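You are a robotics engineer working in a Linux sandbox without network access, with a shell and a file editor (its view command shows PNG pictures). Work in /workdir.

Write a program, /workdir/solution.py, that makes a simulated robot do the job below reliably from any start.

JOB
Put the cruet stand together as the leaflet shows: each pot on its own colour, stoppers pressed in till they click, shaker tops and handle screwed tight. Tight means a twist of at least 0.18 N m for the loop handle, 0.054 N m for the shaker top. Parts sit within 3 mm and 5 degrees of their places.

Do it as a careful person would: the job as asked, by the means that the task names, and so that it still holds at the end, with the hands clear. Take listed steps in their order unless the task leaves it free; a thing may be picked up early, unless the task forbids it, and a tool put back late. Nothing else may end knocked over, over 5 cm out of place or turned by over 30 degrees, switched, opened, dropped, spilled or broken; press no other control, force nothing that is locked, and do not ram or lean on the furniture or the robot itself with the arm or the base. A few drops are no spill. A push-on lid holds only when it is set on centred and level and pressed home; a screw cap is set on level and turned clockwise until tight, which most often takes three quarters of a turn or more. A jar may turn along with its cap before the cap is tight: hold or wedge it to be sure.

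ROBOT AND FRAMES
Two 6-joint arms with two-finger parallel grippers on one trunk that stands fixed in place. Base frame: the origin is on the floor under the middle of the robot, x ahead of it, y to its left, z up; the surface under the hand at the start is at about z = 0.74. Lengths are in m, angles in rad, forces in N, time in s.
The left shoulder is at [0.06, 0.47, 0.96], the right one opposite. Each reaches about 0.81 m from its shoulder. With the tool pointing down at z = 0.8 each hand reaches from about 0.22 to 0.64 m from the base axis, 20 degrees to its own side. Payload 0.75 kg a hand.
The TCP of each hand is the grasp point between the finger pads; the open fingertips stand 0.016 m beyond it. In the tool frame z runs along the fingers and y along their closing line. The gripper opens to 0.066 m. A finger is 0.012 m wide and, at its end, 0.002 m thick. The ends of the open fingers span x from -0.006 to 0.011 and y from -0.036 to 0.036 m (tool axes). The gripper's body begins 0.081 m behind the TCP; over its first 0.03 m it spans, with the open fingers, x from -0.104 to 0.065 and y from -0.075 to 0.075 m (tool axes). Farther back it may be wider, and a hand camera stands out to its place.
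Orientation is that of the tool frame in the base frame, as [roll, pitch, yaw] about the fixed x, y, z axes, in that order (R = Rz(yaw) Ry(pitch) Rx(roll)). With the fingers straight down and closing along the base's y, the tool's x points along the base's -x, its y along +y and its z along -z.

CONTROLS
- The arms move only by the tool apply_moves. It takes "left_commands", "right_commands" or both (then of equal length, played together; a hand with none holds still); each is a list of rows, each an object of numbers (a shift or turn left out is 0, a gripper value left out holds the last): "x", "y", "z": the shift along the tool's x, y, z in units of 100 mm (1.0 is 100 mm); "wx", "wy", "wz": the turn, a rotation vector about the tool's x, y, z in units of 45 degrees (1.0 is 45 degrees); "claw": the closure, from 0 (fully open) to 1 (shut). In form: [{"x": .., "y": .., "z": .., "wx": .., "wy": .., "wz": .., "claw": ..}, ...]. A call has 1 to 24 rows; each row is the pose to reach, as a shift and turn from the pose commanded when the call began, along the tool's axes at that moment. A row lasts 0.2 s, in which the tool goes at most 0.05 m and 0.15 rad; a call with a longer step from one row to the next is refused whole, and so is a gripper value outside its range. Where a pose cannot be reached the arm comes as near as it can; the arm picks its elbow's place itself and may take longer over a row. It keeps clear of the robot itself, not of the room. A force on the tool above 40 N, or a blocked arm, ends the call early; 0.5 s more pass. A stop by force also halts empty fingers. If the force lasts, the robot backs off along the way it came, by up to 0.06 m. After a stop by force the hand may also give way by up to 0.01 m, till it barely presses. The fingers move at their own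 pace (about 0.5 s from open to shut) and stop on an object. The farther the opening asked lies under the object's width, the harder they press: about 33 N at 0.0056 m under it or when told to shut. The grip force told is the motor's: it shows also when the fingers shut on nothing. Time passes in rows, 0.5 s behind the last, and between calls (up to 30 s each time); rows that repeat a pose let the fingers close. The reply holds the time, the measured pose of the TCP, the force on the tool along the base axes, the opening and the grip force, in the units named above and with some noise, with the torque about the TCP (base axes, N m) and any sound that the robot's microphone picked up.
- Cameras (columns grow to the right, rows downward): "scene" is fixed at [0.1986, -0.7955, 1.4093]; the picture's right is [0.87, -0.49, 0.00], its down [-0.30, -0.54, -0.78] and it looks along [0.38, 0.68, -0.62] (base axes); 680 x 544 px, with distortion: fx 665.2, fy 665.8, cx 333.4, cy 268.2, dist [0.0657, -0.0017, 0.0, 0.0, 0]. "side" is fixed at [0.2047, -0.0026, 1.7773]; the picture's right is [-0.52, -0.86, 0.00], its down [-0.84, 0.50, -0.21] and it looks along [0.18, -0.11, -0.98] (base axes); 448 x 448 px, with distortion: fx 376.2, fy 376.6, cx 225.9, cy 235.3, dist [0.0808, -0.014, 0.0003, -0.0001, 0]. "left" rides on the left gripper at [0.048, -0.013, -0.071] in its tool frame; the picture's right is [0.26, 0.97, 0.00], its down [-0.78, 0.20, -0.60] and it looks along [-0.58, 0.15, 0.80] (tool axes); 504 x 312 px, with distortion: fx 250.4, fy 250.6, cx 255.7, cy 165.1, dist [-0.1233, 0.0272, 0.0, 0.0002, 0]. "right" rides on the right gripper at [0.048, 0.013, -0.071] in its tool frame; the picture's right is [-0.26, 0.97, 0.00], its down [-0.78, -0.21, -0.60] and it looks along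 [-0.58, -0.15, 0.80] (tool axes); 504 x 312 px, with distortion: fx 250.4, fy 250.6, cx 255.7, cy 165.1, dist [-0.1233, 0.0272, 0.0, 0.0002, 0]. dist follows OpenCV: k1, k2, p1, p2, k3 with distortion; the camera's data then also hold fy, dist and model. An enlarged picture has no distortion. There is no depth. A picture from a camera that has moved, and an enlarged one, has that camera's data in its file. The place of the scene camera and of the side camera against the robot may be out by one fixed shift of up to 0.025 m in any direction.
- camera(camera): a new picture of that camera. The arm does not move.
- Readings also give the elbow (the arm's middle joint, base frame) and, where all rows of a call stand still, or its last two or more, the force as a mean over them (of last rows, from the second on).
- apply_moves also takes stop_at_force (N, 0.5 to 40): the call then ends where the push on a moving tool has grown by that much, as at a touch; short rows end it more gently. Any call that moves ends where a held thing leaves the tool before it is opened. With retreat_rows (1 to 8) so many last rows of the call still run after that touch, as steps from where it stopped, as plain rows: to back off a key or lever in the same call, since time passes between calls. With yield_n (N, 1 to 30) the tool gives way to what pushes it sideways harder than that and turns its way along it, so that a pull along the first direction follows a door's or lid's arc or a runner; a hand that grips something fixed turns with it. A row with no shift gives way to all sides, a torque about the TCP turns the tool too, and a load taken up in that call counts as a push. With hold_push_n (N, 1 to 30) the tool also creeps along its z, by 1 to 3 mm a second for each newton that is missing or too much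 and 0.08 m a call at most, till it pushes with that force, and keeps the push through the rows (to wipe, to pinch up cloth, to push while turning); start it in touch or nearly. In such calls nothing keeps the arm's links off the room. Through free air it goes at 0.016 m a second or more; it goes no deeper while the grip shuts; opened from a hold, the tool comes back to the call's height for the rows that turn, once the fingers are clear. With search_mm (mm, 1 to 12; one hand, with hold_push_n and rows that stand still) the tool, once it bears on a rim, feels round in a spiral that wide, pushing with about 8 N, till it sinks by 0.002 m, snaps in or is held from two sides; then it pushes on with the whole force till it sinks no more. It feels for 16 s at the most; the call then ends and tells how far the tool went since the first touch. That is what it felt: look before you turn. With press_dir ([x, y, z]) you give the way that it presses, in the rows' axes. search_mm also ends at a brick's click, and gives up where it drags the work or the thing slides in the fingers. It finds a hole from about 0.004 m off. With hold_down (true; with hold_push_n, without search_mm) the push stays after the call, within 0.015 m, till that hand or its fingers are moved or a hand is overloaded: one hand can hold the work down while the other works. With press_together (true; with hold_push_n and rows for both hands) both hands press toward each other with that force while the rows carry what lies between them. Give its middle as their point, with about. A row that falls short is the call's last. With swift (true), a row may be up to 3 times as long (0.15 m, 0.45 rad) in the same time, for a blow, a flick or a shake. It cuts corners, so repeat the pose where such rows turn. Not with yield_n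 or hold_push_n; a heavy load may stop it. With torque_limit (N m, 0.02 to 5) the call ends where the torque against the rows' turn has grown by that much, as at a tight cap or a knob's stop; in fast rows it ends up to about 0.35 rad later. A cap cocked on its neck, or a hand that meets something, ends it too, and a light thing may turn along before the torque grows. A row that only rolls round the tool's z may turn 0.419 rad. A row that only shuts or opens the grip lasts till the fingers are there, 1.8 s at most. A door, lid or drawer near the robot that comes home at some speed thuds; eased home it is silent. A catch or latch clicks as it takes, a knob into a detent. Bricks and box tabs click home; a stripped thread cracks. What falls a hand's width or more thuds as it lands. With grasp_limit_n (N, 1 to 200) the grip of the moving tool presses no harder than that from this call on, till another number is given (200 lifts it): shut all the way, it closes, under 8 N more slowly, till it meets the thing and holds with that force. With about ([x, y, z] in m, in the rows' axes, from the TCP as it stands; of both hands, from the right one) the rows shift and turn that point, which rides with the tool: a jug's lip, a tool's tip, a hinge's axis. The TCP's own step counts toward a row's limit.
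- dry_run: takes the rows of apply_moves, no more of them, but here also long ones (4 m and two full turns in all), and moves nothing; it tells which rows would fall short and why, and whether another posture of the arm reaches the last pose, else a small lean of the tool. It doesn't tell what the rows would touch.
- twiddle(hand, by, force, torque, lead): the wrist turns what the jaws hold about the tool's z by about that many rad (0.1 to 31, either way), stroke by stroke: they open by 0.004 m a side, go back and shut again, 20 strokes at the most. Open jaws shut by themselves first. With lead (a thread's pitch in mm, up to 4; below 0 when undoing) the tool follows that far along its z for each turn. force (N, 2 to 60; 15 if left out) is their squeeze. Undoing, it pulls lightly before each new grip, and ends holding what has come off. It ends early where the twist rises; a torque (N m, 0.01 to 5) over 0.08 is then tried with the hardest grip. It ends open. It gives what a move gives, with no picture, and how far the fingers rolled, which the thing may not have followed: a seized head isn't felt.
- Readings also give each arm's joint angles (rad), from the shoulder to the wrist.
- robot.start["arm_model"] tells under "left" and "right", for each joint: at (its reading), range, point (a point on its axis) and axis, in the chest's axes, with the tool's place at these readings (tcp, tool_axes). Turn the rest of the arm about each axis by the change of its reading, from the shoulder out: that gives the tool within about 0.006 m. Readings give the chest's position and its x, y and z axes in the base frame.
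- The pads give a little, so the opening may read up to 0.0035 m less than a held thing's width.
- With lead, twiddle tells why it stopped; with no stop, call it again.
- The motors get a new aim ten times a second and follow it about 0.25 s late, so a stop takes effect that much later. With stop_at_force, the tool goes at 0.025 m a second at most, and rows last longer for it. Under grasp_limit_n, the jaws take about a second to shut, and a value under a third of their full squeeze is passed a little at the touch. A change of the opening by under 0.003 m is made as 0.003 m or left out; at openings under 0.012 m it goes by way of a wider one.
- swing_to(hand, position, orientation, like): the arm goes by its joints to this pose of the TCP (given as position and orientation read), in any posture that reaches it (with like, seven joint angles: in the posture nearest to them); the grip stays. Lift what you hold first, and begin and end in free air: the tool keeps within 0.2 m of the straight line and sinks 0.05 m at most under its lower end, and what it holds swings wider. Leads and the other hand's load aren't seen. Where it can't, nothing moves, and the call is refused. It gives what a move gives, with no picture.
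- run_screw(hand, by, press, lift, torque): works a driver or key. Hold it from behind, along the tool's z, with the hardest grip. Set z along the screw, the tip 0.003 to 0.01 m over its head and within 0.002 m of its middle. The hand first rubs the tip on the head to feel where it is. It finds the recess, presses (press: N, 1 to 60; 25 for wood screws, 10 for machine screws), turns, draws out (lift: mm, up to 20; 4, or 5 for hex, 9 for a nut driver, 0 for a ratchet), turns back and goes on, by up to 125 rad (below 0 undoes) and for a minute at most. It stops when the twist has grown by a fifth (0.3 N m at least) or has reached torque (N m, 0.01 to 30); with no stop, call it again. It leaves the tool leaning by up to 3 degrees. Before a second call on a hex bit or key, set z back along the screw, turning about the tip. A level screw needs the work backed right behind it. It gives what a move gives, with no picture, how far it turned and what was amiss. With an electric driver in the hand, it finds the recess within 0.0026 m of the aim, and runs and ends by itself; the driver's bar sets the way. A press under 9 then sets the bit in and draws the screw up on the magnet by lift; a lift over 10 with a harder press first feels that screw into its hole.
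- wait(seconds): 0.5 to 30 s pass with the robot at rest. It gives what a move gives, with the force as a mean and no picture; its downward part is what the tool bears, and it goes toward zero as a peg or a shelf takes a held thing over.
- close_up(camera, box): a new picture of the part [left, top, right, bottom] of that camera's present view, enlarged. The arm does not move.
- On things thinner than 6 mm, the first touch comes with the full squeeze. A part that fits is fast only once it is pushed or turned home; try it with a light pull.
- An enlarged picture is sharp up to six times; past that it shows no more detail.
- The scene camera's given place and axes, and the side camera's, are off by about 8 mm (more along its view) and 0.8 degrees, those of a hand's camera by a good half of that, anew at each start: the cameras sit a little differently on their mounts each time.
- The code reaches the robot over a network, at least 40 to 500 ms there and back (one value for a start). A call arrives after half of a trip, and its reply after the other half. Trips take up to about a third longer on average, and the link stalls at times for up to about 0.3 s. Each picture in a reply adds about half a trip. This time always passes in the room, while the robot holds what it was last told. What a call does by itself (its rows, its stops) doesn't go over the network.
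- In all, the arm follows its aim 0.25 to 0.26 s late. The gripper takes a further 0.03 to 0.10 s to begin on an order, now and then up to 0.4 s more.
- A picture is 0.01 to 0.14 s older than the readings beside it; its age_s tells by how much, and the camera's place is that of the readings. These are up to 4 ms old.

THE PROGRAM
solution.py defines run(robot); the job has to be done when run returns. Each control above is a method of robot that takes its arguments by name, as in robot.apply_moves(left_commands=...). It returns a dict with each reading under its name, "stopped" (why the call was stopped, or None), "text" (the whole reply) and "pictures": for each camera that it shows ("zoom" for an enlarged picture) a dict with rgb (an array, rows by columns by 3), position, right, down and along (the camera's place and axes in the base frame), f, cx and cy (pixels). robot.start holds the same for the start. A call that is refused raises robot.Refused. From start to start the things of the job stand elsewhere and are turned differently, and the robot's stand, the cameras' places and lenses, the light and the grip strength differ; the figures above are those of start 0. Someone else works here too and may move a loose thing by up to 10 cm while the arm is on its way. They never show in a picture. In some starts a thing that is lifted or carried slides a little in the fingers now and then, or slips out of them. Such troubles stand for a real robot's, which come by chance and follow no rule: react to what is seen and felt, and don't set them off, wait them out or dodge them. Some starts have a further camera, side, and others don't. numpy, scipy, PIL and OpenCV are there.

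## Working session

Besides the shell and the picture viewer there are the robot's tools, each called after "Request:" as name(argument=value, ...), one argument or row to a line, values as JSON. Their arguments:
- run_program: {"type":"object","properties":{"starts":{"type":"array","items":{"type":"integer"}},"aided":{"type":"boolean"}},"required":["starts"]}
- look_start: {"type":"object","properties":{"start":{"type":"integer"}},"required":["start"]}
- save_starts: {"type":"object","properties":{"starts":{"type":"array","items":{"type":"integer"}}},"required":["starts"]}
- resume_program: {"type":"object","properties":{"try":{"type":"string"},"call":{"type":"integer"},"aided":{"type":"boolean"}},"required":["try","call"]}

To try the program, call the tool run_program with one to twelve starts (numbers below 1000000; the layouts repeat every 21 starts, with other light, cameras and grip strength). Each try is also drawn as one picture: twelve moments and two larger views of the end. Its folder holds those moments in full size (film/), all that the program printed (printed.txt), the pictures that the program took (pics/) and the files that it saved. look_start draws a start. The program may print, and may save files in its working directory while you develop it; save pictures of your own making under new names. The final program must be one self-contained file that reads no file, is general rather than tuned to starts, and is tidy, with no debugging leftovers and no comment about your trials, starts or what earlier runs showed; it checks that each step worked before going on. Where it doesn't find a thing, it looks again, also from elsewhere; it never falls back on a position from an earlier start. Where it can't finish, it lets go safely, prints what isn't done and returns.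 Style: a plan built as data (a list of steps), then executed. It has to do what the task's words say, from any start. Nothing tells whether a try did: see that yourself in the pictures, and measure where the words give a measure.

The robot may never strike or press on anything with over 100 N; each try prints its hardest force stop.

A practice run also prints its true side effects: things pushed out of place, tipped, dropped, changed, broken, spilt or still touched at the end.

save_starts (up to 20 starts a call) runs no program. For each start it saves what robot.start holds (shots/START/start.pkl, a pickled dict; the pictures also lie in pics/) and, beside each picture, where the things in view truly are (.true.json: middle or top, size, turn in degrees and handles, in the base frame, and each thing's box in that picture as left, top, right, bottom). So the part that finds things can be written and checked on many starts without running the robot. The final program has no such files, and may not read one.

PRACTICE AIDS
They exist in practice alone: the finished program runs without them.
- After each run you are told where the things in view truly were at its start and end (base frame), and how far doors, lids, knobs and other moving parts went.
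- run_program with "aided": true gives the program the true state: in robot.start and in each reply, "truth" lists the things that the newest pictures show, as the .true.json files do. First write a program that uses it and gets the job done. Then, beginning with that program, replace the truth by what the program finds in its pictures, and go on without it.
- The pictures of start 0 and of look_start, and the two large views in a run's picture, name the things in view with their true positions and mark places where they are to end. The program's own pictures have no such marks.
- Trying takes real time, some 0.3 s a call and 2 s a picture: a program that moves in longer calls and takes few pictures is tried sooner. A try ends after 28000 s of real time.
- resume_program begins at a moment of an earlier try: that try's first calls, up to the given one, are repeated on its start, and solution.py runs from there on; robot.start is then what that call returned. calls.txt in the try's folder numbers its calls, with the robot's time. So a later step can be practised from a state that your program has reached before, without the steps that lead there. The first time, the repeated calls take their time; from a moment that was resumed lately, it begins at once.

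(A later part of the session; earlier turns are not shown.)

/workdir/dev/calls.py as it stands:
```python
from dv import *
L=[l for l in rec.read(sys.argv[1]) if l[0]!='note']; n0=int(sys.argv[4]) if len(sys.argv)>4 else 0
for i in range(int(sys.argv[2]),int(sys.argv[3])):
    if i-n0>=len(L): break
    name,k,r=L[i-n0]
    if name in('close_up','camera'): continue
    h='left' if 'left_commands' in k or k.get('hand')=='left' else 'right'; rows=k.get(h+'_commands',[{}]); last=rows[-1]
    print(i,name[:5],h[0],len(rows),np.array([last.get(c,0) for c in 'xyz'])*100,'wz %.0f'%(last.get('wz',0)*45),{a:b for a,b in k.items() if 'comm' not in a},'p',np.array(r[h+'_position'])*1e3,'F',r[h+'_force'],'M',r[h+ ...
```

View /workdir/runs/024_start21/film.png

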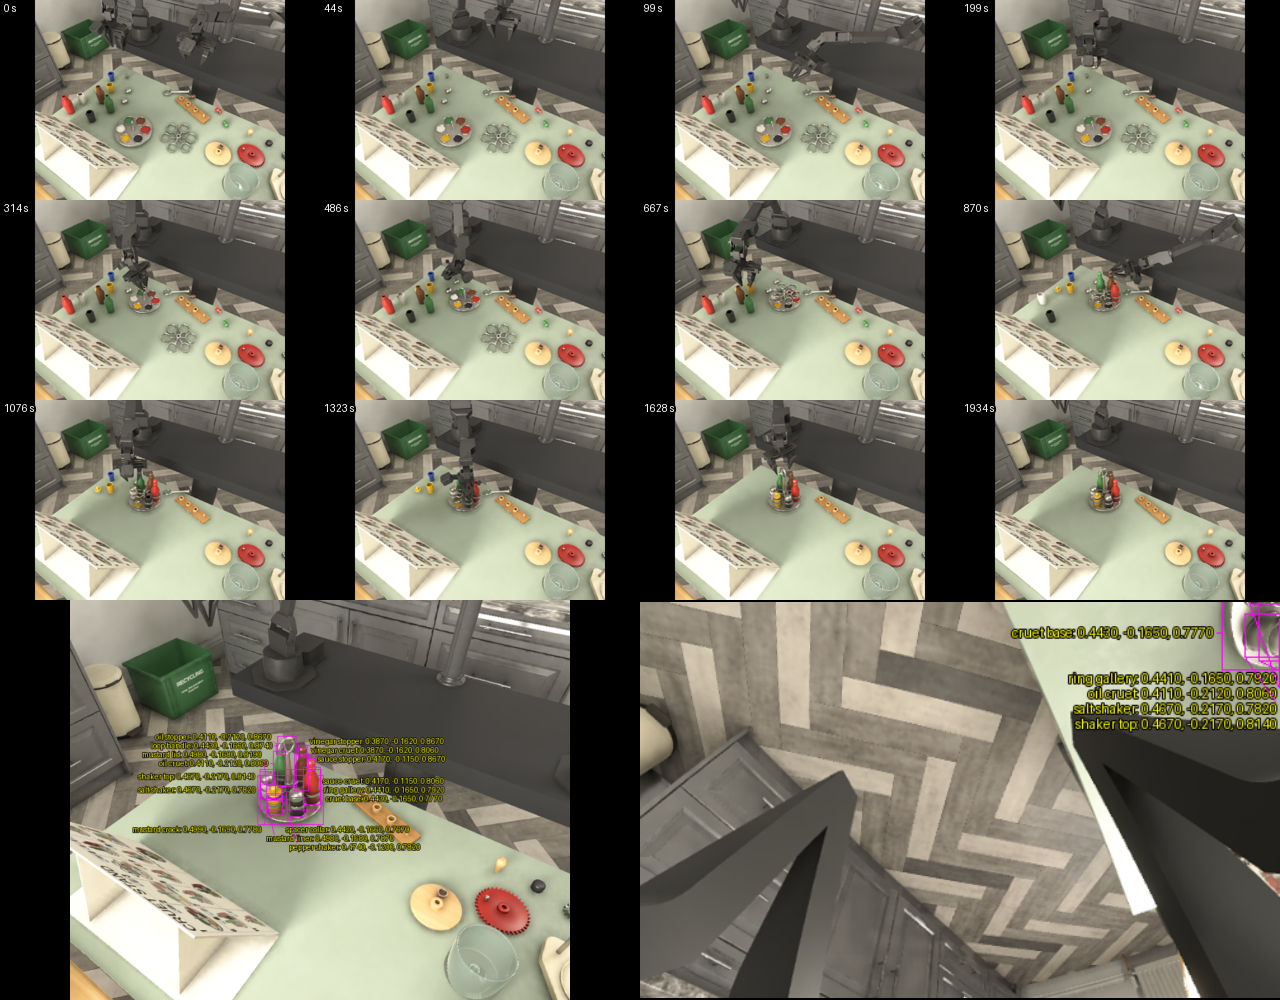

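```bash
cd /workdir && OMP_NUM_THREADS=1 python3 dev/fits.py 024_start21 167:169 228:237 364:366; cut -c1-200 runs/024_start21/log.txt | sed -n '150,400p' | grep -v "review\|plan\|==" | cut -c1-170 | head -120
```

```text
[504 703] measure vinegar cruet sup 0.75 share 0.96  [-0.67  0.06  0.13] [-0.14 -0.23  0.03]
[511 710] take vinegar cruet right miss [-0.12 -0.65  1.02] gap 20.9 of 38 at [ 1.09 -0.33  7.88] tilt 10 q [14. 39. 74. -1. 58.  5.] [2.  1.  4.6]
[515 716] in_hand vinegar cruet sup 0.39 share 0.66  [1.74 2.96 1.11] [ 0.45 -0.06  0.17] | sup 0.44 share 0.70  [ 4.43  1.55 -4.63] [ 0.69 -2.91 -0.22] |
[517 718] measure gallery sup 0.64 share 0.27  [ 0.56 -0.39  0.06] [ 0.1   0.07 -0.  ]
[521 723] probe [0. 0. 0.] miss [ 0.09  0.95 -1.52] at [ 0.37 -0.27 -7.86] [0.6 0.4 0.9]
[523 726]   down [ 0.96 -0.27  0.83] [-0.3 -0.5  5.5]
[529 732] measure vinegar cruet sup 0.78 share 0.80  [-0.4  -0.76  0.15] [-0.1  -0.25  0.51]
[529 732] sits vinegar cruet [-0.15 -0.83  0.15] 0.3
[533 740] measure sauce cruet sup 0.81 share 1.00  [-0.27  0.33  1.09] [-0.06 -0.13  0.28]
[538 745] take sauce cruet right miss [-0.04 -0.08  0.95] gap 21.1 of 38 at [ 0.68 -1.08  7.67] tilt 40 q [  10.   49.   62.  -32.   36. -131.] [-5.3 -0.8  1.4]
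[542 752] in_hand sauce cruet sup 0.37 share 0.42  [ 6.69 -3.49 -0.09] [-0.8  -1.94 -0.  ] | sup 0.55 share 0.24  [ 2.91 -1.54 -1.26] [ 0.09 -0.37  0.  ] |
[545 755] in_hand sauce cruet sup 0.55 share 0.39  [-2.64  0.08  1.28] [-1.18  0.21  0.01] | sup 0.54 share 0.40  [-2.7  -0.01  1.44] [-1.19  0.19  0.01] |
[547 757] measure gallery sup 0.67 share 0.48  [ 0.58  0.01 -0.24] [-0.01 -0.1   0.56]
[550 761] probe [0. 0. 0.] miss [-0.26 -0.24 -0.76] at [ 3.5  -2.53 -8.68] [ 0.6 -1.2  3.9]
[552 764]   down [ 1.87 -2.18  1.27] [-0.8 -2.1  6.1]
[558 770] measure sauce cruet sup 0.79 share 0.73  [-0.8  -0.8   0.91] [ 1.45  0.37 -2.12]
[558 770] sits sauce cruet [-1.27  0.53  0.93] 1.5
[564 785] measure oil stopper sup 0.80 share 1.00  [ 0.74  0.51 -0.32] [-0.51 -1.71  0.14]
[571 793] take oil stopper left miss [-1.17 -0.08 -1.85] gap 18.3 of 36 at [ 1.   -0.01 13.82] tilt 70 q [-26.  38.  98. -21.  61. 116.] [0.8 0.5 4.1]
[576 804] in_hand oil stopper sup 0.86 share 0.71  [-0.83 -0.51 -0.23] [ 0.42 -0.42 -0.9 ] | sup 0.86 share 0.71  [-0.78 -0.51 -0.07] [ 0.54 -0.8   0.24] |
[578 806] measure oil cruet sup 0.69 share 0.54  [-1.19  0.06 -0.43] [ 0.2  -0.05  0.01]
[584 813] probe [0. 0. 0.] miss [-0.27  0.06 -4.1 ] at [  0.47  -0.58 -10.13] [-1.4  3.6  2.5]
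[585 814]   down [ 0.54 -1.02  0.06] [-2.   2.4  4.1]
[591 820] measure oil stopper sup 0.85 share 0.83  [ 1.24  0.6  -1.17] [ 0.17 -0.35 -0.86]
[591 820] sits oil stopper [ 1.3   0.5  -1.17] 0.4
[598 834]   press 8 [ 0.06 -0.69  0.93  0.03 -0.09  0.43] [ 2.   0.7 11.2]
[599 835]     HEARD snap
[599 835]   press 13 [ 0.55  0.04  1.6   0.17  0.13 -0.09] [ 2.4 -0.7 13.2]
[606 848] measure vinegar stopper sup 0.83 share 1.00  [ 0.92  2.01 -1.34] [ 0.03 -0.95 -0.09]
[612 854] take vinegar stopper left miss [-0.18 -0.47  0.28] gap 18.2 of 36 at [ 1.11 -0.42  8.48] tilt 80 q [-62.  38.  94.   2.  36.  -6.] [-0.7  3.9  1.7]
[617 864] in_hand vinegar stopper sup 0.82 share 0.68  [ 0.49 -1.44  0.14] [ 0.69 -0.37  0.42] | sup 0.81 share 0.67  [ 0.54 -1.52 -0.03] [ 0.64  0.02 -0.05] |
[619 866] measure vinegar cruet sup 0.68 share 0.61  [-1.2   1.92 -0.45] [ 0.49  0.06 -0.04]
[624 872] probe [0. 0. 0.] miss [-0.78  0.62  1.23] at [ 1.59 -0.41 -8.99] [-1.9  4.8  2.4]
[625 873]   down [ 0.55  0.37 -0.6 ] [ 1.5 -1.1  1.4]
[631 878] measure vinegar stopper sup 0.84 share 0.72  [ 0.73 -0.56 -1.69] [-0.03 -0.63  0.33]
[631 878] sits vinegar stopper [ 0.86 -0.7  -1.69] 0.6
[640 897]   press 8 [-1.24 -0.18  1.15  0.   -0.01 -0.12] [0.3 0.5 8.9]
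[641 898]   press 13 [-0.92  0.26  1.04  0.2  -0.12 -0.01] [ 1.3  0.  16.3]
[642 899]   press 18 [-0.22  1.03  1.45 -0.02  0.04  0.11] [ 0.2 -0.7 19. ]
[643 900]     HEARD snap
[643 900]   press 23 [-0.18  0.27  1.78  0.21  0.01 -0.01] [ 3.8  1.  21.7]
[650 913] measure sauce stopper sup 0.82 share 1.00  [-1.02  1.73 -0.98] [-0.01 -1.06 -0.06]
[658 922] take sauce stopper left miss [-1.31  0.66  0.71] gap 18.5 of 36 at [1.05 1.53 8.18] tilt 70 q [ -59.   37.  101.   21.   58. -140.] [ 0.6 -2.7  3.5]
[663 934] in_hand sauce stopper sup 0.86 share 0.79  [-0.38 -1.2   0.22] [-0.45 -0.26 -0.26] | sup 0.86 share 0.79  [-0.3 -1.2  0.4] [-0.4  -0.81  0.18] |
[665 936] measure sauce cruet sup 0.81 share 0.56  [-2.13  2.16 -0.04] [1.1  0.54 0.02]
[669 941] probe [0. 0. 0.] miss [-0.56 -0.29  1.04] at [ 0.74 -0.73 -6.2 ] [-0.1  0.   1.3]
[670 942]   down [0.6  0.24 1.09] [0.1 0.1 0.4]
[676 947] measure sauce stopper sup 0.88 share 0.83  [-0.41  1.31 -1.47] [ 0.18  0.43 -0.02]
[676 947] sits sauce stopper [-0.49  1.43 -1.47] 0.5
[685 966]     HEARD snap
[685 966]   press 8 [-0.44  1.19  2.22 -0.23 -0.17 -0.44] [ 0.6  1.6 11.5]
[691 973] measure salt shaker sup 0.84 share 1.00  [-1.71  1.51  0.01] [-0.11 -0.09  0.17]
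[698 981] take salt shaker right miss [0.71 0.26 2.82] gap 35.1 of 52 at [0.6  0.66 9.84] tilt 10 q [ 5. 52. 58. -1. 60.  5.] [-6.7  0.4  0.1]
[702 988] in_hand salt shaker sup 0.86 share 0.86  [-1.   -1.03  0.59] [-0.16  0.1  -0.5 ] | sup 0.85 share 0.86  [-1.   -1.03  0.57] [-0.16  0.11 -0.52] |
[704 990] measure gallery sup 0.63 share 0.26  [-0.31 -2.79 -0.34] [-0.02  0.07 -0.22]
[708 995] probe [0. 0. 0.] miss [-0.29 -0.12 -2.9 ] at [ 0.73 -1.13 -8.84] [-0.3  0.7  1. ]
[710 998]   down [ 2.16 -1.83  1.46] [ 0.3 -0.4  5.3]
[716 1003] measure salt shaker sup 0.82 share 0.75  [ 0.56 -0.6  -0.78] [ 0.04  0.32 -0.55]
[716 1003] sits salt shaker [ 0.61 -0.76 -0.78] 0.3
[720 1010] measure pepper shaker sup 0.77 share 1.00  [-0.3  -0.58  0.13] [-0.1  -0.06 -0.04]
[725 1015] take pepper shaker right miss [-0.44 -0.89  0.97] gap 35.1 of 52 at [ 0.82  0.2  11.08] tilt 40 q [  19.   53.   65.  -30.   26. -136.] [-5.6 -1.   1.2]
[730 1027] in_hand pepper shaker sup 0.88 share 0.82  [1.55 1.57 1.31] [-0.79 -0.34 -0.03] | sup 0.88 share 0.82  [1.55 1.56 1.33] [-0.79 -0.35 -0.02] |
[732 1029] measure gallery sup 0.61 share 0.42  [ 0.01  2.03 -0.29] [ 0.01 -0.01 -0.07]
[735 1033] probe [0. 0. 0.] miss [ 0.5   0.19 -0.13] at [ -0.35   0.15 -10.91] [-0.5  0.2  0.9]
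[737 1036]   down [0.08 0.73 0.46] [ 0.8 -0.4  4.3]
[743 1042] measure pepper shaker sup 0.73 share 0.88  [-0.7   1.09  0.46] [0.34 1.11 0.11]
[743 1042] sits pepper shaker [-0.6   0.48  0.47] 1.2
[747 1047] measure first top sup 0.68 share 1.00  [-0.3   0.45  0.69] [ 0.05  0.06 -0.11]
[752 1053] take first top right miss [ 0.02 -0.66  0.29] gap 34.3 of 52 at [-0.18 -1.27  8.66] tilt 10 q [21. 37. 98. 14. 46. 81.] [-3.2 -1.8  1.4]
[756 1058] in_hand first top sup 0.76 share 0.81  [1.29 0.91 1.04] [0.58 0.03 0.39] | sup 0.50 share 0.85  [ 2.42 -1.   -1.3 ] [-2.64 -0.79  0.45] |
[758 1060] measure salt shaker sup 0.89 share 0.47  [-0.08  1.4  -0.05] [ 0.09 -0.03 -0.01]
[763 1065] probe [0. 0. 0.] miss [ 0.21  0.08 -0.59] at [ 0.14  0.4  -3.48] [ 2.  -1.   5.2]
[764 1066]   down [ 0.13  0.4  -0.59] [ 1.7 -0.6  5.6]
[770 1072] measure first top sup 0.76 share 1.00  [-0.4   0.42 -0.82] [-0.    0.27  1.04]
[770 1072] sits first top [-0.44  0.4  -0.82] 0.3
[770 1072] sweep right [31.28 36.74 80.92  0.   62.34 -3.72] 76.27587688435915
[782 1088] stroke gap 34.2 push 8.0 [ 1.24 -1.87 -0.9 ] [ 1.7 -1.1 12.9]
[788 1095]    idle 0.02 [0.04 0.07 0.04 0.04 0.07 0.06] [ 0.77 -1.88 -1.79] [ 2.1  0.1 12.6] gap 34.2
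[795 1103] stroke gap 34.4 push 11.5 [ 0.25 -0.49  1.02] [ 3.   1.3 13.7]
[801 1111]    idle 0.02 [-0.01  0.06  0.    0.    0.04  0.05] [ 0.12 -2.1   0.27] [ 1.8  0.5 13.2] gap 34.4
[809 1120] stroke gap 34.6 push 12.0 [ 0.44 -1.43 -0.41] [ 3.3  0.5 14.6]
[815 1127]    idle 0.02 [0.   0.04 0.06 0.08 0.05 0.04] [ 0.26 -2.15 -0.94] [ 2.2  0.  11. ] gap 34.6
[823 1136] stroke gap 34.9 push 8.0 [-0.72 -0.98  0.24] [ 3.7  0.7 13. ]
[829 1144]    idle 0.02 [ 0.04  0.05  0.03 -0.01  0.01  0.05] [-0.75 -2.27 -0.6 ] [ 2.7  1.1 11.4] gap 34.9
[836 1152] stroke gap 35.0 push 8.0 [ 0.78 -0.38 -0.02] [ 3.1  0.  14.3]
[842 1159]    idle 0.02 [ 0.08 -0.01  0.01  0.06  0.05  0.04] [ 0.98 -2.34 -0.91] [ 2.4 -1.7 10.9] gap 34.9
[849 1168] stroke gap 34.9 push 10.1 [-0.43 -0.29  0.5 ] [ 1.1 -1.1 13.9]
[855 1175]    idle 0.02 [ 0.07 -0.05  0.01 -0.01  0.03  0.07] [ 0.22 -1.3  -0.69] [ 0.8 -0.4  9.6] gap 34.9
[864 1185] stroke gap 34.6 push 12.9 [ 0.26 -0.49  0.6 ] [ 4.3  1.2 12.3]
[870 1192]    idle 0.02 [0.03 0.04 0.11 0.08 0.22 0.19] [ 0.23 -3.76  0.05] [ 1.1 -2.3 12.6] gap 34.6
[879 1207] inspect first top [('0.69', array([ 0.12, -0.81, -0.03]), '2.0'), ('0.69', array([ 0.11, -0.78,  0.32]), '1.9'), ('0.42', array([ 0.1 , -0.57, -0.07]), '1.0'),
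[884 1218] measure second top sup 0.69 share 1.00  [1.2  0.36 0.61] [-0.07 -0.02  0.03]
[889 1224] take second top right miss [-0.2  -0.65  0.06] gap 34.9 of 52 at [ 0.26 -1.24  8.2 ] tilt 10 q [ 24.  27. 118.  17.  37.  71.] [-0.7 -1.4  5.1]
[894 1237] in_hand second top sup 0.70 share 0.82  [-0.2  -1.58  1.35] [0.16 0.05 0.22] | sup 0.56 share 0.83  [-1.26 -1.32  0.43] [ 2.51 -0.44  0.11] |
[896 1238] measure pepper shaker sup 0.77 share 0.39  [ 3.8  -1.04 -0.06] [ 0.08 -0.02 -0.03]
[900 1243]     push 3 [0.73 0.2  3.03] [ 0.2 -1.   9.4]
[900 1243] probe [0. 0. 0.] miss [-0.17  0.39  1.17] at [ 0.97 -0.19  0.05] [ 0.2 -1.   9.4]
[907 1250]     push 3 [1.39 0.08 3.24] [1.7 1.4 8.2]
[907 1250] probe [2.2 0.  0. ] miss [ 0.42 -0.13 -1.71] at [3.23 0.23 0.24] [1.7 1.4 8.2]
[914 1257]     push 3 [ 0.13 -0.58  0.14] [1.6 0.  5.7]
[914 1257] probe [-2.2  0.   0. ] miss [ 0.44  0.66 -0.57] at [-2.45 -1.31 -2.84] [1.6 0.  5.7]
[915 1258]   down [-1.25 -0.74 -0.21] [-4.3 -5.2  2.5]
[921 1264] measure second top sup 0.75 share 1.00  [-1.97  0.23 -0.46] [ 1.23  0.54 -0.57]
[921 1264] sits second top [-2.17  0.11 -0.45] 1.3
[921 1264] sweep right [39.37 49.52 56.73 -0.   73.75  4.37] 84.36698578484011
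[935 1283] stroke gap 34.4 push 12.6 [-0.59 -0.62 -0.43] [ 2.8  3.1 12.3]
[941 1291]    idle 0.05 [-0.02 -0.02  0.02 -0.01  0.02  0.04] [-1.78 -0.79 -2.03] [ 0.4  0.2 13.6] gap 34.3
[948 1299] stroke gap 34.4 push 8.0 [-0.78 -0.47 -1.45] [ 3.   2.2 13.8]
[954 1307]    idle 0.05 [ 0.01  0.01 -0.05  0.01 -0.02  0.04] [-0.86 -1.79 -2.07] [ 3.1  1.4 15.5] gap 34.4
[960 1314] stroke gap 34.9 push 8.0 [-0.55  1.33  0.33] [ 0.   1.6 13.8]
[966 1322]    idle 0.05 [-0.04 -0.02 -0.03 -0.03  0.01 -0.02] [-0.57 -0.21 -0.65] [ 2.   1.5 15.4] gap 34.9
[972 1329] stroke gap 34.9 push 8.0 [-0.41  0.7  -0.09] [-0.1  1.3 14.3]
[978 1337]    idle 0.05 [-0.01  0.02 -0.01  0.02 -0.03 -0.03] [-0.73  0.52 -1.14] [-2.5 -3.  12.9] gap 34.9
[988 1349] stroke gap 34.9 push 12.0 [-1.01 -0.53  0.19] [-1.6  0.5 15.1]
[994 1356]    idle 0.05 [ 0.   -0.03 -0.03 -0.03  0.04  0.  ] [-1.03 -1.87 -0.79] [-0.5  0.7 16.3] gap 34.9
[1001 1365] stroke gap 34.7 push 8.0 [-1.   -0.33 -0.09] [ 0.6  1.5 12.3]
[1007 1372]    idle 0.05 [ 0.04  0.02  0.02  0.   -0.01  0.02] [-1.14 -0.67 -1.02] [ 2.3 -0.1 11.9] gap 34.6
[1015 1381] stroke gap 34.4 push 13.5 [-0.32 -0.83 -0.07] [-0.4 -0.3 14.1]
[1021 1389]    idle 0.05 [0.   0.01 0.01 0.1  0.16 0.14] [ 0.03 -2.55 -0.98] [-3.1 -2.1 16.2] gap 34.4
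[1028 1397] stroke gap 34.3 push 11.6 [-0.48  0.24  1.04] [ 1.6  0.  13.7]
```

View /workdir/tmp/m.png

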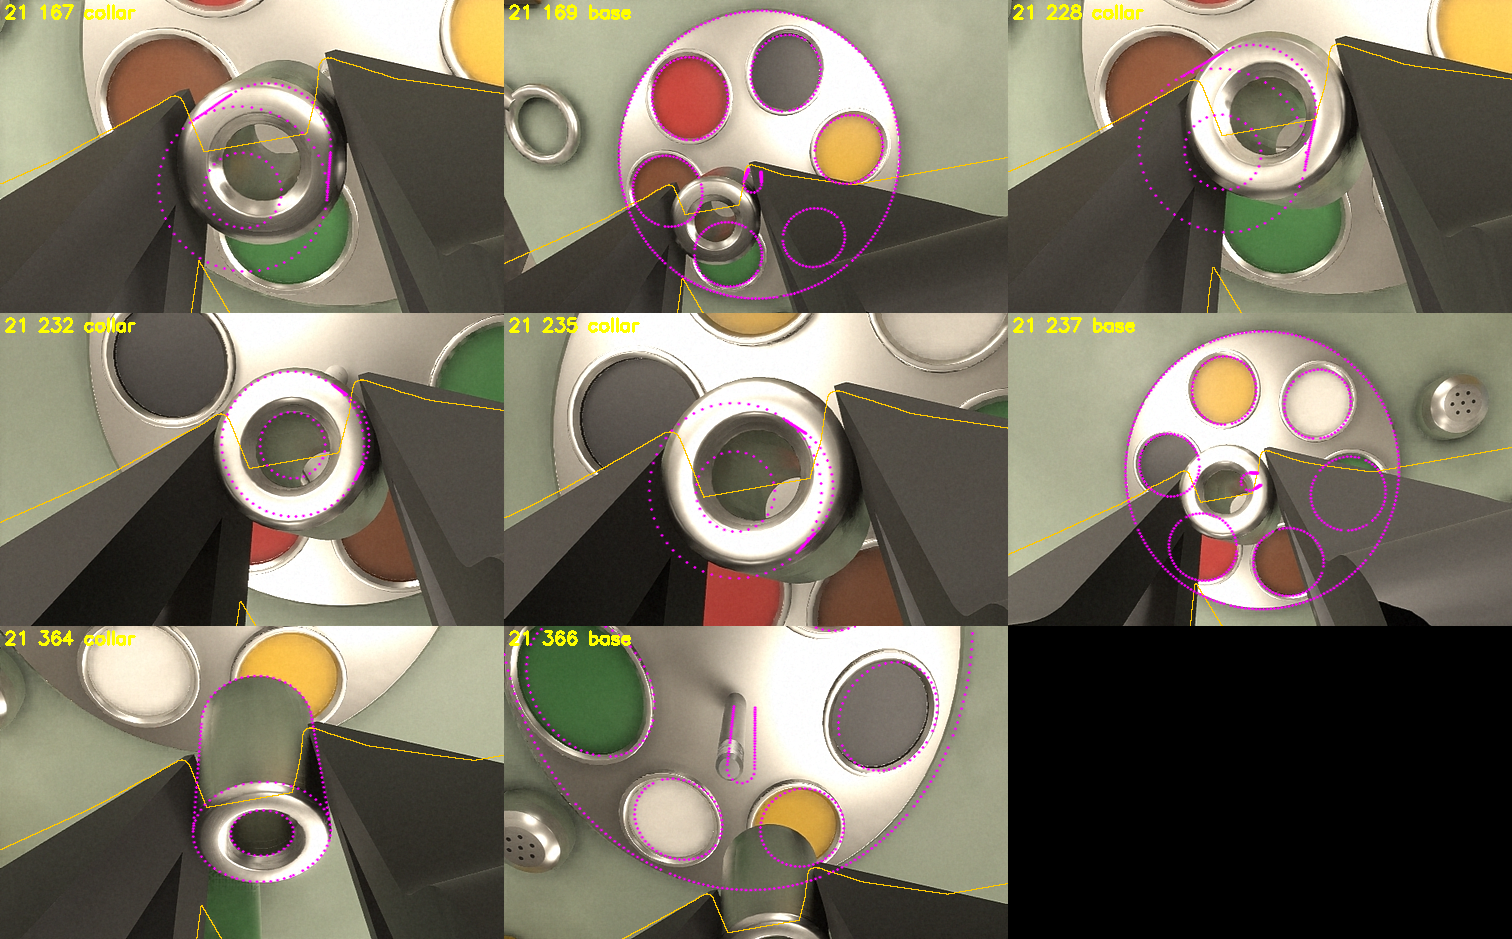

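```bash
cd /workdir && sed -n '/== fit crock/,$p' runs/024_start21/log.txt | grep -v "review\|plan\|==" | cut -c1-200 | sed 's/array//g'; echo; sed -n '/== fit oil stopper/,$p' runs/024_start22/log.txt | cut -c1-190
```

```text
[1043 1420] measure crock sup 0.89 share 1.00  [-2.38 -0.03  0.06] [-0.15 -0.02 -0.41]
[1049 1427] take crock right miss [ 0.81 -0.81  2.71] gap 34.9 of 52 at [ 1.35 -1.01  6.12] tilt 0 q [14. 35. 91. -0. 54.  4.] [-0.8  0.   3.7]
[1053 1434] in_hand crock sup 0.88 share 0.81  [0.59 0.41 0.69] [-0.97 -0.2   0.57] | sup 0.44 share 0.84  [ 2.58 -3.61 -4.71] [ 0.41 -2.05  0.09] |
[1055 1435] measure gallery sup 0.63 share 0.46  [-0.36  1.5   0.09] [ 0.03  0.01 -0.53]
[1059 1440] probe [0. 0. 0.] miss [-0.51  0.66 -1.04] at [ 0.38 -0.44 -9.72] [ 0.4 -0.5  0.7]
[1061 1443]   down [ 0.67  0.92 -0.06] [ 0.5 -1.1  4.5]
[1067 1449] measure crock sup 0.85 share 0.77  [-0.13  2.12 -0.47] [ 0.01  0.27 -0.67]
[1067 1449] sits crock [-0.14  2.25 -0.47] 0.3
[1071 1454] measure liner sup 0.89 share 1.00  [-0.07  1.34  0.53] [-0.2  -0.09 -0.08]
[1077 1461] take liner right miss [-1.11 -0.01 -0.27] gap 34.9 of 52 at [ 2.31 -1.16  8.99] tilt 10 q [ 13.  23. 113. -14.  46. 104.] [0.3 0.1 3.8]
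[1081 1469] in_hand liner sup 0.85 share 0.88  [0.23 1.73 0.89] [-0.32  0.22  0.13] | sup 0.85 share 0.88  [0.23 1.73 0.88] [-0.31  0.22  0.14] |
[1083 1471] measure crock sup 0.88 share 0.52  [-1.45 -1.67 -0.73] [-0.41 -0.23  0.01]
[1087 1476] probe [0. 0. 0.] miss [-0.17 -0.39  0.67] at [  0.69   0.37 -10.39] [ 0.1 -0.2  1.6]
[1090 1479]   down [ 0.63 -0.21  0.08] [-0.9 -0.1  7.1]
[1096 1485] measure liner sup 0.85 share 0.73  [ 0.87 -0.17 -0.29] [-0.24  0.16  0.24]
[1096 1485] sits liner [ 1.   -0.19 -0.29] 0.3
[1100 1490] measure lid sup 0.92 share 1.00  [-2.5   0.18  0.2 ] [-0.03 -0.07 -0.01]
[1107 1498] take lid right miss [ 0.28 -0.84  0.64] gap 12.5 of 30 at [ 1.31 -1.16  8.21] tilt 10 q [  3.  37.  93.   9.  42. -43.] [-3.7  0.3  1.2]
[1111 1503] in_hand lid sup 0.85 share 0.46  [-1.86  0.32  0.48] [ 0.03 -0.27 -0.  ] | sup 0.58 share 0.50  [-2.65 -0.74 -2.57] [-6.41  7.33  0.07] |
[1113 1505] measure liner sup 0.86 share 0.58  [0.44 0.01 0.08] [-0.43  0.51  0.  ]
[1118 1510] probe [0. 0. 0.] miss [-0.34  0.79  0.56] at [ 0.93 -0.05 -6.79] [-1.9 -1.   3.4]
[1119 1512]   down [ 1.    0.24 -0.51] [ 4.1  3.8 -1.7]
[1125 1517] measure lid sup 0.93 share 0.82  [ 0.32  0.79 -1.34] [-0.33 -0.19  0.35]
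[1125 1517] sits lid [ 0.36  0.71 -1.34] 0.4
[1129 1524] measure handle sup 0.45 share 0.61  [-0.18 -8.1  -0.63] [-0.13 -1.1  -0.29]
[1135 1531] take handle right miss [ 0.33 -1.13  1.9 ] gap 11.8 of 29 at [ 2.18  1.38 10.45] tilt 80 q [ 53.  39.  94.  14.  41. -82.] [-1.9 -1.9  3.2]
[1140 1543] in_hand handle sup 0.42 share 0.34  [ 1.11  1.36 -2.85] [ 0.15 -0.87  0.65] | sup 0.34 share 0.37  [ 14.98 -30.23   2.72] [ 0.22 23.07  0.87] |
[1142 1544] measure base sup 0.00 share 0.00  [ 4.35 -4.48 -0.44] [0. 0. 0.]
[1146 1549]     push 3 [-1.34  2.91  6.15] [4.2 1.8 5.9]
[1146 1549] probe [0. 0. 0.] miss [ 0.54 -0.37 -0.93] at [-2.31  4.11  0.29] [4.2 1.8 5.9]
[1152 1556]     push 3 [-0.96 -0.96  2.94] [1.4 1.2 0.9]
[1152 1556] probe [2.2 0.  0. ] miss [-0.29  0.08 -2.12] at [ 1.57 -1.29 -3.13] [1.4 1.2 0.9]
[1153 1556]   down [ 4.22 -2.4  -0.25] [ 2.7 -1.1  3.1]
[1159 1562] measure handle sup 0.62 share 0.46  [-0.33  2.09 -1.19] [ 0.31 -0.4   2.8 ]
[1159 1562] sits handle [-0.9   2.35 -1.18] 0.5
[1159 1562] sweep right [  37.85   30.67   66.76    0.     82.58 -147.15] 147.85088973920898
[1175 1588] stroke gap 7.1 push 7.3 [ 1.65 -1.47  0.41] [0.3 0.1 9.4]
[1185 1601]    idle 0.03 [0.05 0.03 0.05 0.07 0.08 0.08 0.07 0.1  0.07 0.08] [ 0.37 -3.08  0.06] [-5.6 -4.1 12. ] gap 7.1
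[1192 1610] stroke gap 5.3 push 6.4 [ 1.98 -1.4  -3.95] [ 2.5 -1.   9.6]
[1204 1626]    idle 0.03 [0.06 0.03 0.05 0.08 0.05 0.03 0.08 0.05 0.07 0.05 0.07 0.06] [ 0.2  -6.23 -5.77] [-3.9 -4.8  8.9] gap 4.8
[1211 1635] stroke gap 7.1 push 7.2 [ 1.49 -0.63  1.68] [ 1.3 -0.9  9.8]
[1223 1651]    idle 0.03 [0.07 0.08 0.06 0.01 0.07 0.   0.03 0.08 0.06 0.01 0.08 0.03] [ 0.3  -3.89  0.9 ] [-1.3 -2.4 10.3] gap 7.1
[1230 1660] stroke gap 7.0 push 6.4 [ 1.08 -0.52 -1.58] [ 1.2 -0.4 13.2]
[1242 1675]    idle 0.03 [0.06 0.05 0.05 0.03 0.05 0.06 0.08 0.05 0.08 0.08 0.05 0.1 ] [-0.53 -5.56 -6.81] [-1.3 -2.5 12.3] gap 4.9
[1248 1684] stroke gap 7.1 push 8.0 [0.53 0.47 2.02] [-0.5 -1.  10.5]
[1260 1700]    idle 0.03 [0.03 0.03 0.1  0.05 0.   0.03 0.03 0.03 0.07 0.06 0.07 0.06] [-0.36 -4.32  1.15] [-2.5 -3.7 13.5] gap 7.1
[1268 1710] stroke gap 7.1 push 7.4 [ 1.29 -0.6   1.87] [-0.5 -1.4  9.8]
[1281 1726]    idle 0.03 [0.05 0.08 0.03 0.05 0.03 0.05 0.05 0.08 0.05 0.03 0.03 0.03 0.06] [ 0.2  -3.95  1.01] [-2.7 -4.  10.2] gap 7.1
[1290 1737] stroke gap 7.1 push 6.2 [ 1.59 -1.66  0.13] [ 5.8  2.4 11.9]
[1302 1753]    idle 0.03 [0.05 0.05 0.07 0.06 0.08 0.03 0.05 0.   0.06 0.05 0.01 0.03] [ 0.05 -4.86 -0.47] [ 2.8  1.  12.9] gap 7.1
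[1308 1760] stroke gap 7.1 push 7.2 [0.55 0.41 0.22] [ 1.2  1.5 11.8]
[1320 1776]    idle 0.03 [0.03 0.01 0.07 0.03 0.01 0.06 0.03 0.05 0.07 0.01 0.08 0.07] [-0.84 -3.95 -0.47] [-4.3 -4.2 13.8] gap 7.1
[1326 1784] stroke gap 7.1 push 7.1 [1.01 0.5  0.13] [ 6.5  4.4 10.3]
[1332 1792]    idle 0.03 [0.05 0.03 0.03 0.08 0.2  0.47] [ 2.2  -2.36 -0.32] [ 5.6  0.7 10.4] gap 8.0
[1342 1810] inspect handle [('0.35', ([ 0.52, -1.32, -3.72]), '0.3'), ('0.36', ([-0.07, -1.29,  3.66]), '1.0'), ('0.22', ([-0.48, -1.03, -1.05]), '0.6'), ('0.16', ([-1.79,  1.93,  
[1342 1810] TROUBLE Trouble('the handle is not screwed tight')
[1346 1815] sweep right [  37.85   30.67   66.76    0.     82.58 -147.15] 147.85088973920898
[1361 1838] stroke gap 8.0 push 2.3 [ 0.03 -1.15 -2.17] [ 2.7 -0.2  9.8]
[1362 1839]    idle 0.04 [0.67] [-0.36 -0.63 -2.25] [ 2.7 -0.9  6.3] gap 10.4
[1372 1858] inspect handle [('0.31', ([ 0.61, -2.15, -0.55]), '1.4'), ('0.35', ([ 0.11, -1.65,  5.3 ]), '1.0'), ('0.19', ([-0.18, -1.46,  0.14]), '0.8'), ('0.16', ([-1.03,  0.84,  
[1372 1858] TROUBLE Trouble('the handle is not screwed tight')
[1376 1862] sweep right [  37.85   30.67   66.76    0.     82.58 -147.15] 147.85088973920898
[1392 1888] stroke gap 10.2 push 0.0 [-0.82 -0.5  -1.35] [-1.6 -1.2  3. ]
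[1392 1888]    idle 0.04 [] [-0.82 -0.5  -1.35] [-1.6 -1.2  3. ] gap 10.2
[1395 1891] TROUBLE Trouble('the fingers have no hold on the handle')
[1399 1895] sweep right [  37.85   30.67   66.76    0.     82.58 -147.15] 147.85088973920898
[1412 1908] stroke gap 9.9 push 3.9 [-0.94 -0.72 -1.66] [0.6 0.2 9.2]
[1413 1910]    idle 0.04 [0.79] [-0.29 -0.26 -1.67] [-2.5 -2.8  3.8] gap 12.7
[1422 1926] inspect handle [('0.36', ([ 1.09, -1.32, -0.9 ]), '0.9'), ('0.32', ([ 0.12, -1.12,  4.46]), '0.5'), ('0.21', ([-0.08, -1.24,  0.05]), '0.4'), ('0.17', ([ 0.63, -0.24,  

[373 535] == fit oil stopper
[373 535] plan oil stopper direct inf pick 0.4 put 0.1
[373 535]   staged 8.1 [0.49 0.13 0.75]
[378 549] measure oil stopper sup 0.80 share 1.00  [-0.36 -0.1  -1.57] [-0.02 -4.9  -0.01]
[380 551] review sauce stopper 0.75/1.0 handle 0.58/0.9 rest 0.84/0.9
[384 556] take oil stopper left miss [ 0.49 -0.57  0.14] gap 19.2 of 25 at [0.35 0.06 9.83] tilt 60 q [-24.  32. 114. -69.  21.  98.] [-3.  2.  2.]
[386 558] TROUBLE Lost('the oil stopper is not where it was expected')
[390 561] search 0 missing ['oil stopper'] doubtful []
[401 578]   found oil stopper 0.37 [435.09 241.67 757.49] 180
[401 578] search 1 missing [] doubtful [('oil stopper', np.float64(0.37), True)]
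[408 596]   found oil stopper 0.33 [435.44 239.74 757.1 ] 0
[408 596] search 2 missing [] doubtful [('oil stopper', np.float64(0.33), False)]
[408 596] plan oil stopper direct 2.3 pick 0.1 put 0.1
[412 605] measure oil stopper sup 0.32 share 1.00  [ 0.97 -0.36  0.08] [ 0.02  0.01 -0.06]
[414 606] review
[417 610] take oil stopper left miss [-0.56 -0.2  -0.15] gap 3.0 of 36 at [-0.84 -2.63  7.93] tilt 40 q [-46.  31. 119.  84.  32.  49.] [-0.7  0.4  0.5]
[419 612] TROUBLE Lost('the oil stopper is not where it was expected')
[423 616] search 0 missing ['oil stopper'] doubtful []
[434 634]   found oil stopper 0.58 [435.27 241.92 748.49] 94
[434 634] search 1 missing [] doubtful []
[434 634] plan oil stopper direct inf pick inf put 0.1
[434 634] TROUBLE Trouble('no hand can take the oil stopper and move it as it has to be moved')
[438 640] plan oil stopper direct inf pick inf put 0.1
[438 640] TROUBLE Trouble('no hand can take the oil stopper and move it as it has to be moved')
[442 644] plan oil stopper direct inf pick inf put 0.1
[442 644] TROUBLE Trouble('no hand can take the oil stopper and move it as it has to be moved')
```

```bash
cd /workdir && OMP_NUM_THREADS=1 python3 dev/fits.py 024_start22 378 412 024_start21 1129:1159 1337:1342; OMP_NUM_THREADS=1 python3 dev/calls.py 024_start22 381 388;  echo; sed -n '/== fit salt shaker/,$p' runs/024_start26/log.txt | cut -c1-190 | head -60
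```

```text
381 apply l 1 [0. 0. 0.] wz 0 {} p [441.9 258.2 813.5] F [1.0, 0.2, 1.8] M [0.05, -0.02, 0.02] g 25.2  []
382 apply l 3 [-3.26 -1.06 44.86] wz -0 {} p [450.  232.6 778.3] F [-3.3, 0.7, 1.7] M [-0.03, 0.05, -0.03] g 25.2  []
383 apply l 2 [ 1.12  0.79 17.15] wz 1 {} p [453.6 226.  763.1] F [-3.1, 1.8, 2.2] M [0.0, 0.03, -0.02] g 25.2  []
384 apply l 1 [0. 0. 0.] wz 0 {} p [453.6 225.9 762.6] F [-3.0, 2.0, 2.0] M [0.01, 0.05, -0.02] g 19.2  []
385 apply l 1 [0. 0. 0.] wz 0 {} p [454.3 225.3 762.8] F [-2.8, 2.7, 0.1] M [0.05, -0.06, 0.01] g 25.2  []
386 apply l 3 [ -1.53   0.3  -67.  ] wz -0 {} p [440.2 252.3 813.9] F [3.1, -1.9, -2.0] M [0.01, -0.03, 0.01] g 25.2  []
387 apply l 1 [-0.97 -0.35  4.01] wz 0 {} p [439.7 252.5 813.9] F [-0.4, -0.4, -0.3] M [0.04, -0.01, -0.05] g 25.2  []

[574 893] == fit salt shaker
[574 893] plan salt shaker direct 3.5 pick 1.1 put 0.6
[580 907] measure salt shaker sup 0.75 share 1.00  [-0.82 -0.28 -0.12] [ 0.06 -0.09  0.04]
[582 909] review
[586 914] take salt shaker left miss [ 0.76 -0.06 -0.33] gap 35.2 of 52 at [ 2.49  0.94 12.61] tilt 40 q [-37.  59.  54.  21.  30. 148.] [-5.7  3.7  1.4]
[590 920] in_hand salt shaker sup 0.76 share 0.90  [-1.13 -0.83  0.58] [ 0.38  0.52 -0.44] | sup 0.58 share 0.90  [ 2.43 -1.5   0.1 ] [-1.02 -2.57  1.08] |
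[592 922] measure gallery sup 0.61 share 0.43  [-1.61 -1.9  -0.23] [ 0.08 -0.02 -1.82]
[596 927] probe [0. 0. 0.] miss [-0.37  0.44  0.71] at [  0.49  -0.15 -10.33] [ 0.8 -0.6  1.2]
[599 930]     push 5 [ 0.02  3.58 13.72] [ 2.9 -3.3  0.3]
[600 931]     push 8 [ 0.02  3.46 13.75] [ 3.  -4.8 -0.2]
[601 932]     push 11 [-0.07  3.34 13.55] [ 1.1 -2.5  1.7]
[602 932]     push 14 [-0.08  3.35 13.32] [ 2.2 -2.6  2.1]
[602 932]   down [-0.82  2.97 13.24] [ 2.2 -2.6  2.1]
[610 940]     push 3 [-0.21 -0.85  6.2 ] [-0.9 -2.1  7. ]
[610 940] probe [2.2 0.  0. ] miss [-0.01  0.    0.93] at [ 2.22 -1.09 -1.81] [-0.9 -2.1  7. ]
[616 946]     push 3 [-2.34  0.99  1.53] [ 0.5 -0.6  1.2]
[616 946] probe [-2.2  0.   0. ] miss [-0.85  0.34 -2.23] at [-3.98  0.9  -6.51] [ 0.5 -0.6  1.2]
[620 950]     push 5 [-1.22  4.3  13.1 ] [ 2.5 -4.2  0. ]
[621 951]     push 8 [-1.11  4.12 13.1 ] [0.2 0.4 1.1]
[622 952]     push 11 [-0.43  3.62 13.24] [-0.3  3.   4. ]
[623 953]     push 14 [-0.35  3.5  13.12] [-1.3  1.7  4.8]
[623 953]   down [-0.52  2.59 13.06] [-1.3  1.7  4.8]
[629 959]     push 3 [-0.48 -0.07  4.94] [-1.   0.4  0.2]
[629 959] probe [1.1  1.91 0.  ] miss [-0.49  0.81 -0.06] at [ 1.2   1.09 -3.03] [-1.   0.4  0.2]
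[635 965]     push 3 [ 0.65 -2.04  5.87] [ 3.4 -3.6  5.8]
[635 965] probe [-1.1  -1.91  0.  ] miss [-0.11  0.31 -2.7 ] at [ 0.23 -4.45 -1.99] [ 3.4 -3.6  5.8]
[640 970] probe [-1.1   1.91  0.  ] miss [ 0.3   0.42 -1.  ] at [-1.    1.92 -8.22] [ 0.4 -1.6  0.7]
[643 974]     push 5 [ 1.75  3.03 11.07] [ 3.  -6.7  1.6]
[644 974]     push 8 [ 1.77  3.83 10.75] [ 2.9 -8.8  4.6]
[645 975]     push 11 [ 1.76  3.78 10.74] [ 2.4 -8.4  4.8]
[646 976]     push 14 [ 1.86  3.98 10.96] [ 1.8 -5.5  3.8]
[646 976]   down [-0.04  3.83 10.82] [ 1.8 -5.5  3.8]
[653 984]     push 3 [ 0.85 -1.26  6.01] [ 2.2 -3.5  5.5]
[653 984] probe [ 1.1  -1.91  0.  ] miss [-0.74  0.56 -1.16] at [ 3.2  -3.91 -1.8 ] [ 2.2 -3.5  5.5]
[659 997] in_hand salt shaker sup 0.57 share 0.89  [0.29 0.5  0.52] [ 0.02 -0.96  0.04] | sup 0.49 share 0.90  [14.21 -1.19  2.65] [ -6.41 -16.14   0.66] |
[661 998] measure gallery sup 0.60 share 0.41  [ 0.76  0.29 -0.13] [ 0.06 -0.02 -0.84]
[666 1004]     push 3 [-0.69  1.91  1.44] [ 0.  -0.4  0.2]
[666 1004] probe [0. 0. 0.] miss [-0.41 -0.63  0.84] at [-0.54  2.73 -6.6 ] [ 0.  -0.4  0.2]
[669 1007]     push 5 [-0.8   2.77 10.29] [ 2.9 -2.7  2.3]
[670 1008]     push 8 [-0.9   2.78 10.21] [ 0.7 -2.6  2.9]
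[671 1009]     push 11 [-0.9   2.87 10.11] [ 1.8 -2.5  3.5]
[672 1010]     push 14 [-0.9   2.87 10.11] [ 0.9 -2.6  4. ]
[672 1010]   down [-0.02  2.83 10.04] [ 0.9 -2.6  4. ]
[679 1017]     push 3 [-0.3  -1.23  6.34] [ 1.3 -2.3  6.8]
[679 1017] probe [3.5 0.  0. ] miss [-0.13  0.19  0.23] at [ 3.33 -1.71 -1.6 ] [ 1.3 -2.3  6.8]
[686 1024]     push 3 [-1.38  1.41 -0.54] [ 0.  -1.2  1.6]
[686 1024] probe [-3.5  0.   0. ] miss [0.81 0.08 0.07] at [-5.76  1.53 -8.56] [ 0.  -1.2  1.6]
[689 1028]     push 5 [ 0.14  0.34 11.39] [-4.5  6.  10.7]
[690 1028]     push 8 [ 0.15  0.35 11.38] [-3.4  6.9  9.6]
[691 1029]     push 11 [ 0.17  0.32 11.41] [-3.   6.4 10.3]
[692 1030]     push 14 [ 0.16  0.23 11.41] [-4.1  6.1 10.9]
[692 1030]   down [-0.54 -0.16 11.42] [-4.1  6.1 10.9]
[699 1038] probe [1.75 3.03 0.  ] miss [-0.08  0.61  0.62] at [ 2.24  0.43 -6.71] [ 1.  -1.   3.1]
[702 1041]     push 5 [-0.43  1.22 10.07] [ 4.7 -6.9 -0.6]
[703 1042]     push 8 [-0.63  1.33  9.97] [ 4.6 -8.6  3.3]
[704 1042]     push 11 [-0.63  1.42 10.06] [ 4.6 -6.3  1.5]
[705 1043]     push 14 [-0.63  1.51 10.06] [ 4.7 -6.5  0.8]
[705 1043]   down [0.51 4.61 9.98] [ 4.7 -6.5  0.8]
[712 1051]     push 3 [ 0.68 -0.56  6.87] [ 0.3 -1.7  7.5]
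[712 1051] probe [-1.75 -3.03  0.  ] miss [-0.38  0.77 -0.17] at [-0.32 -4.48 -1.04] [ 0.3 -1.7  7.5]
```

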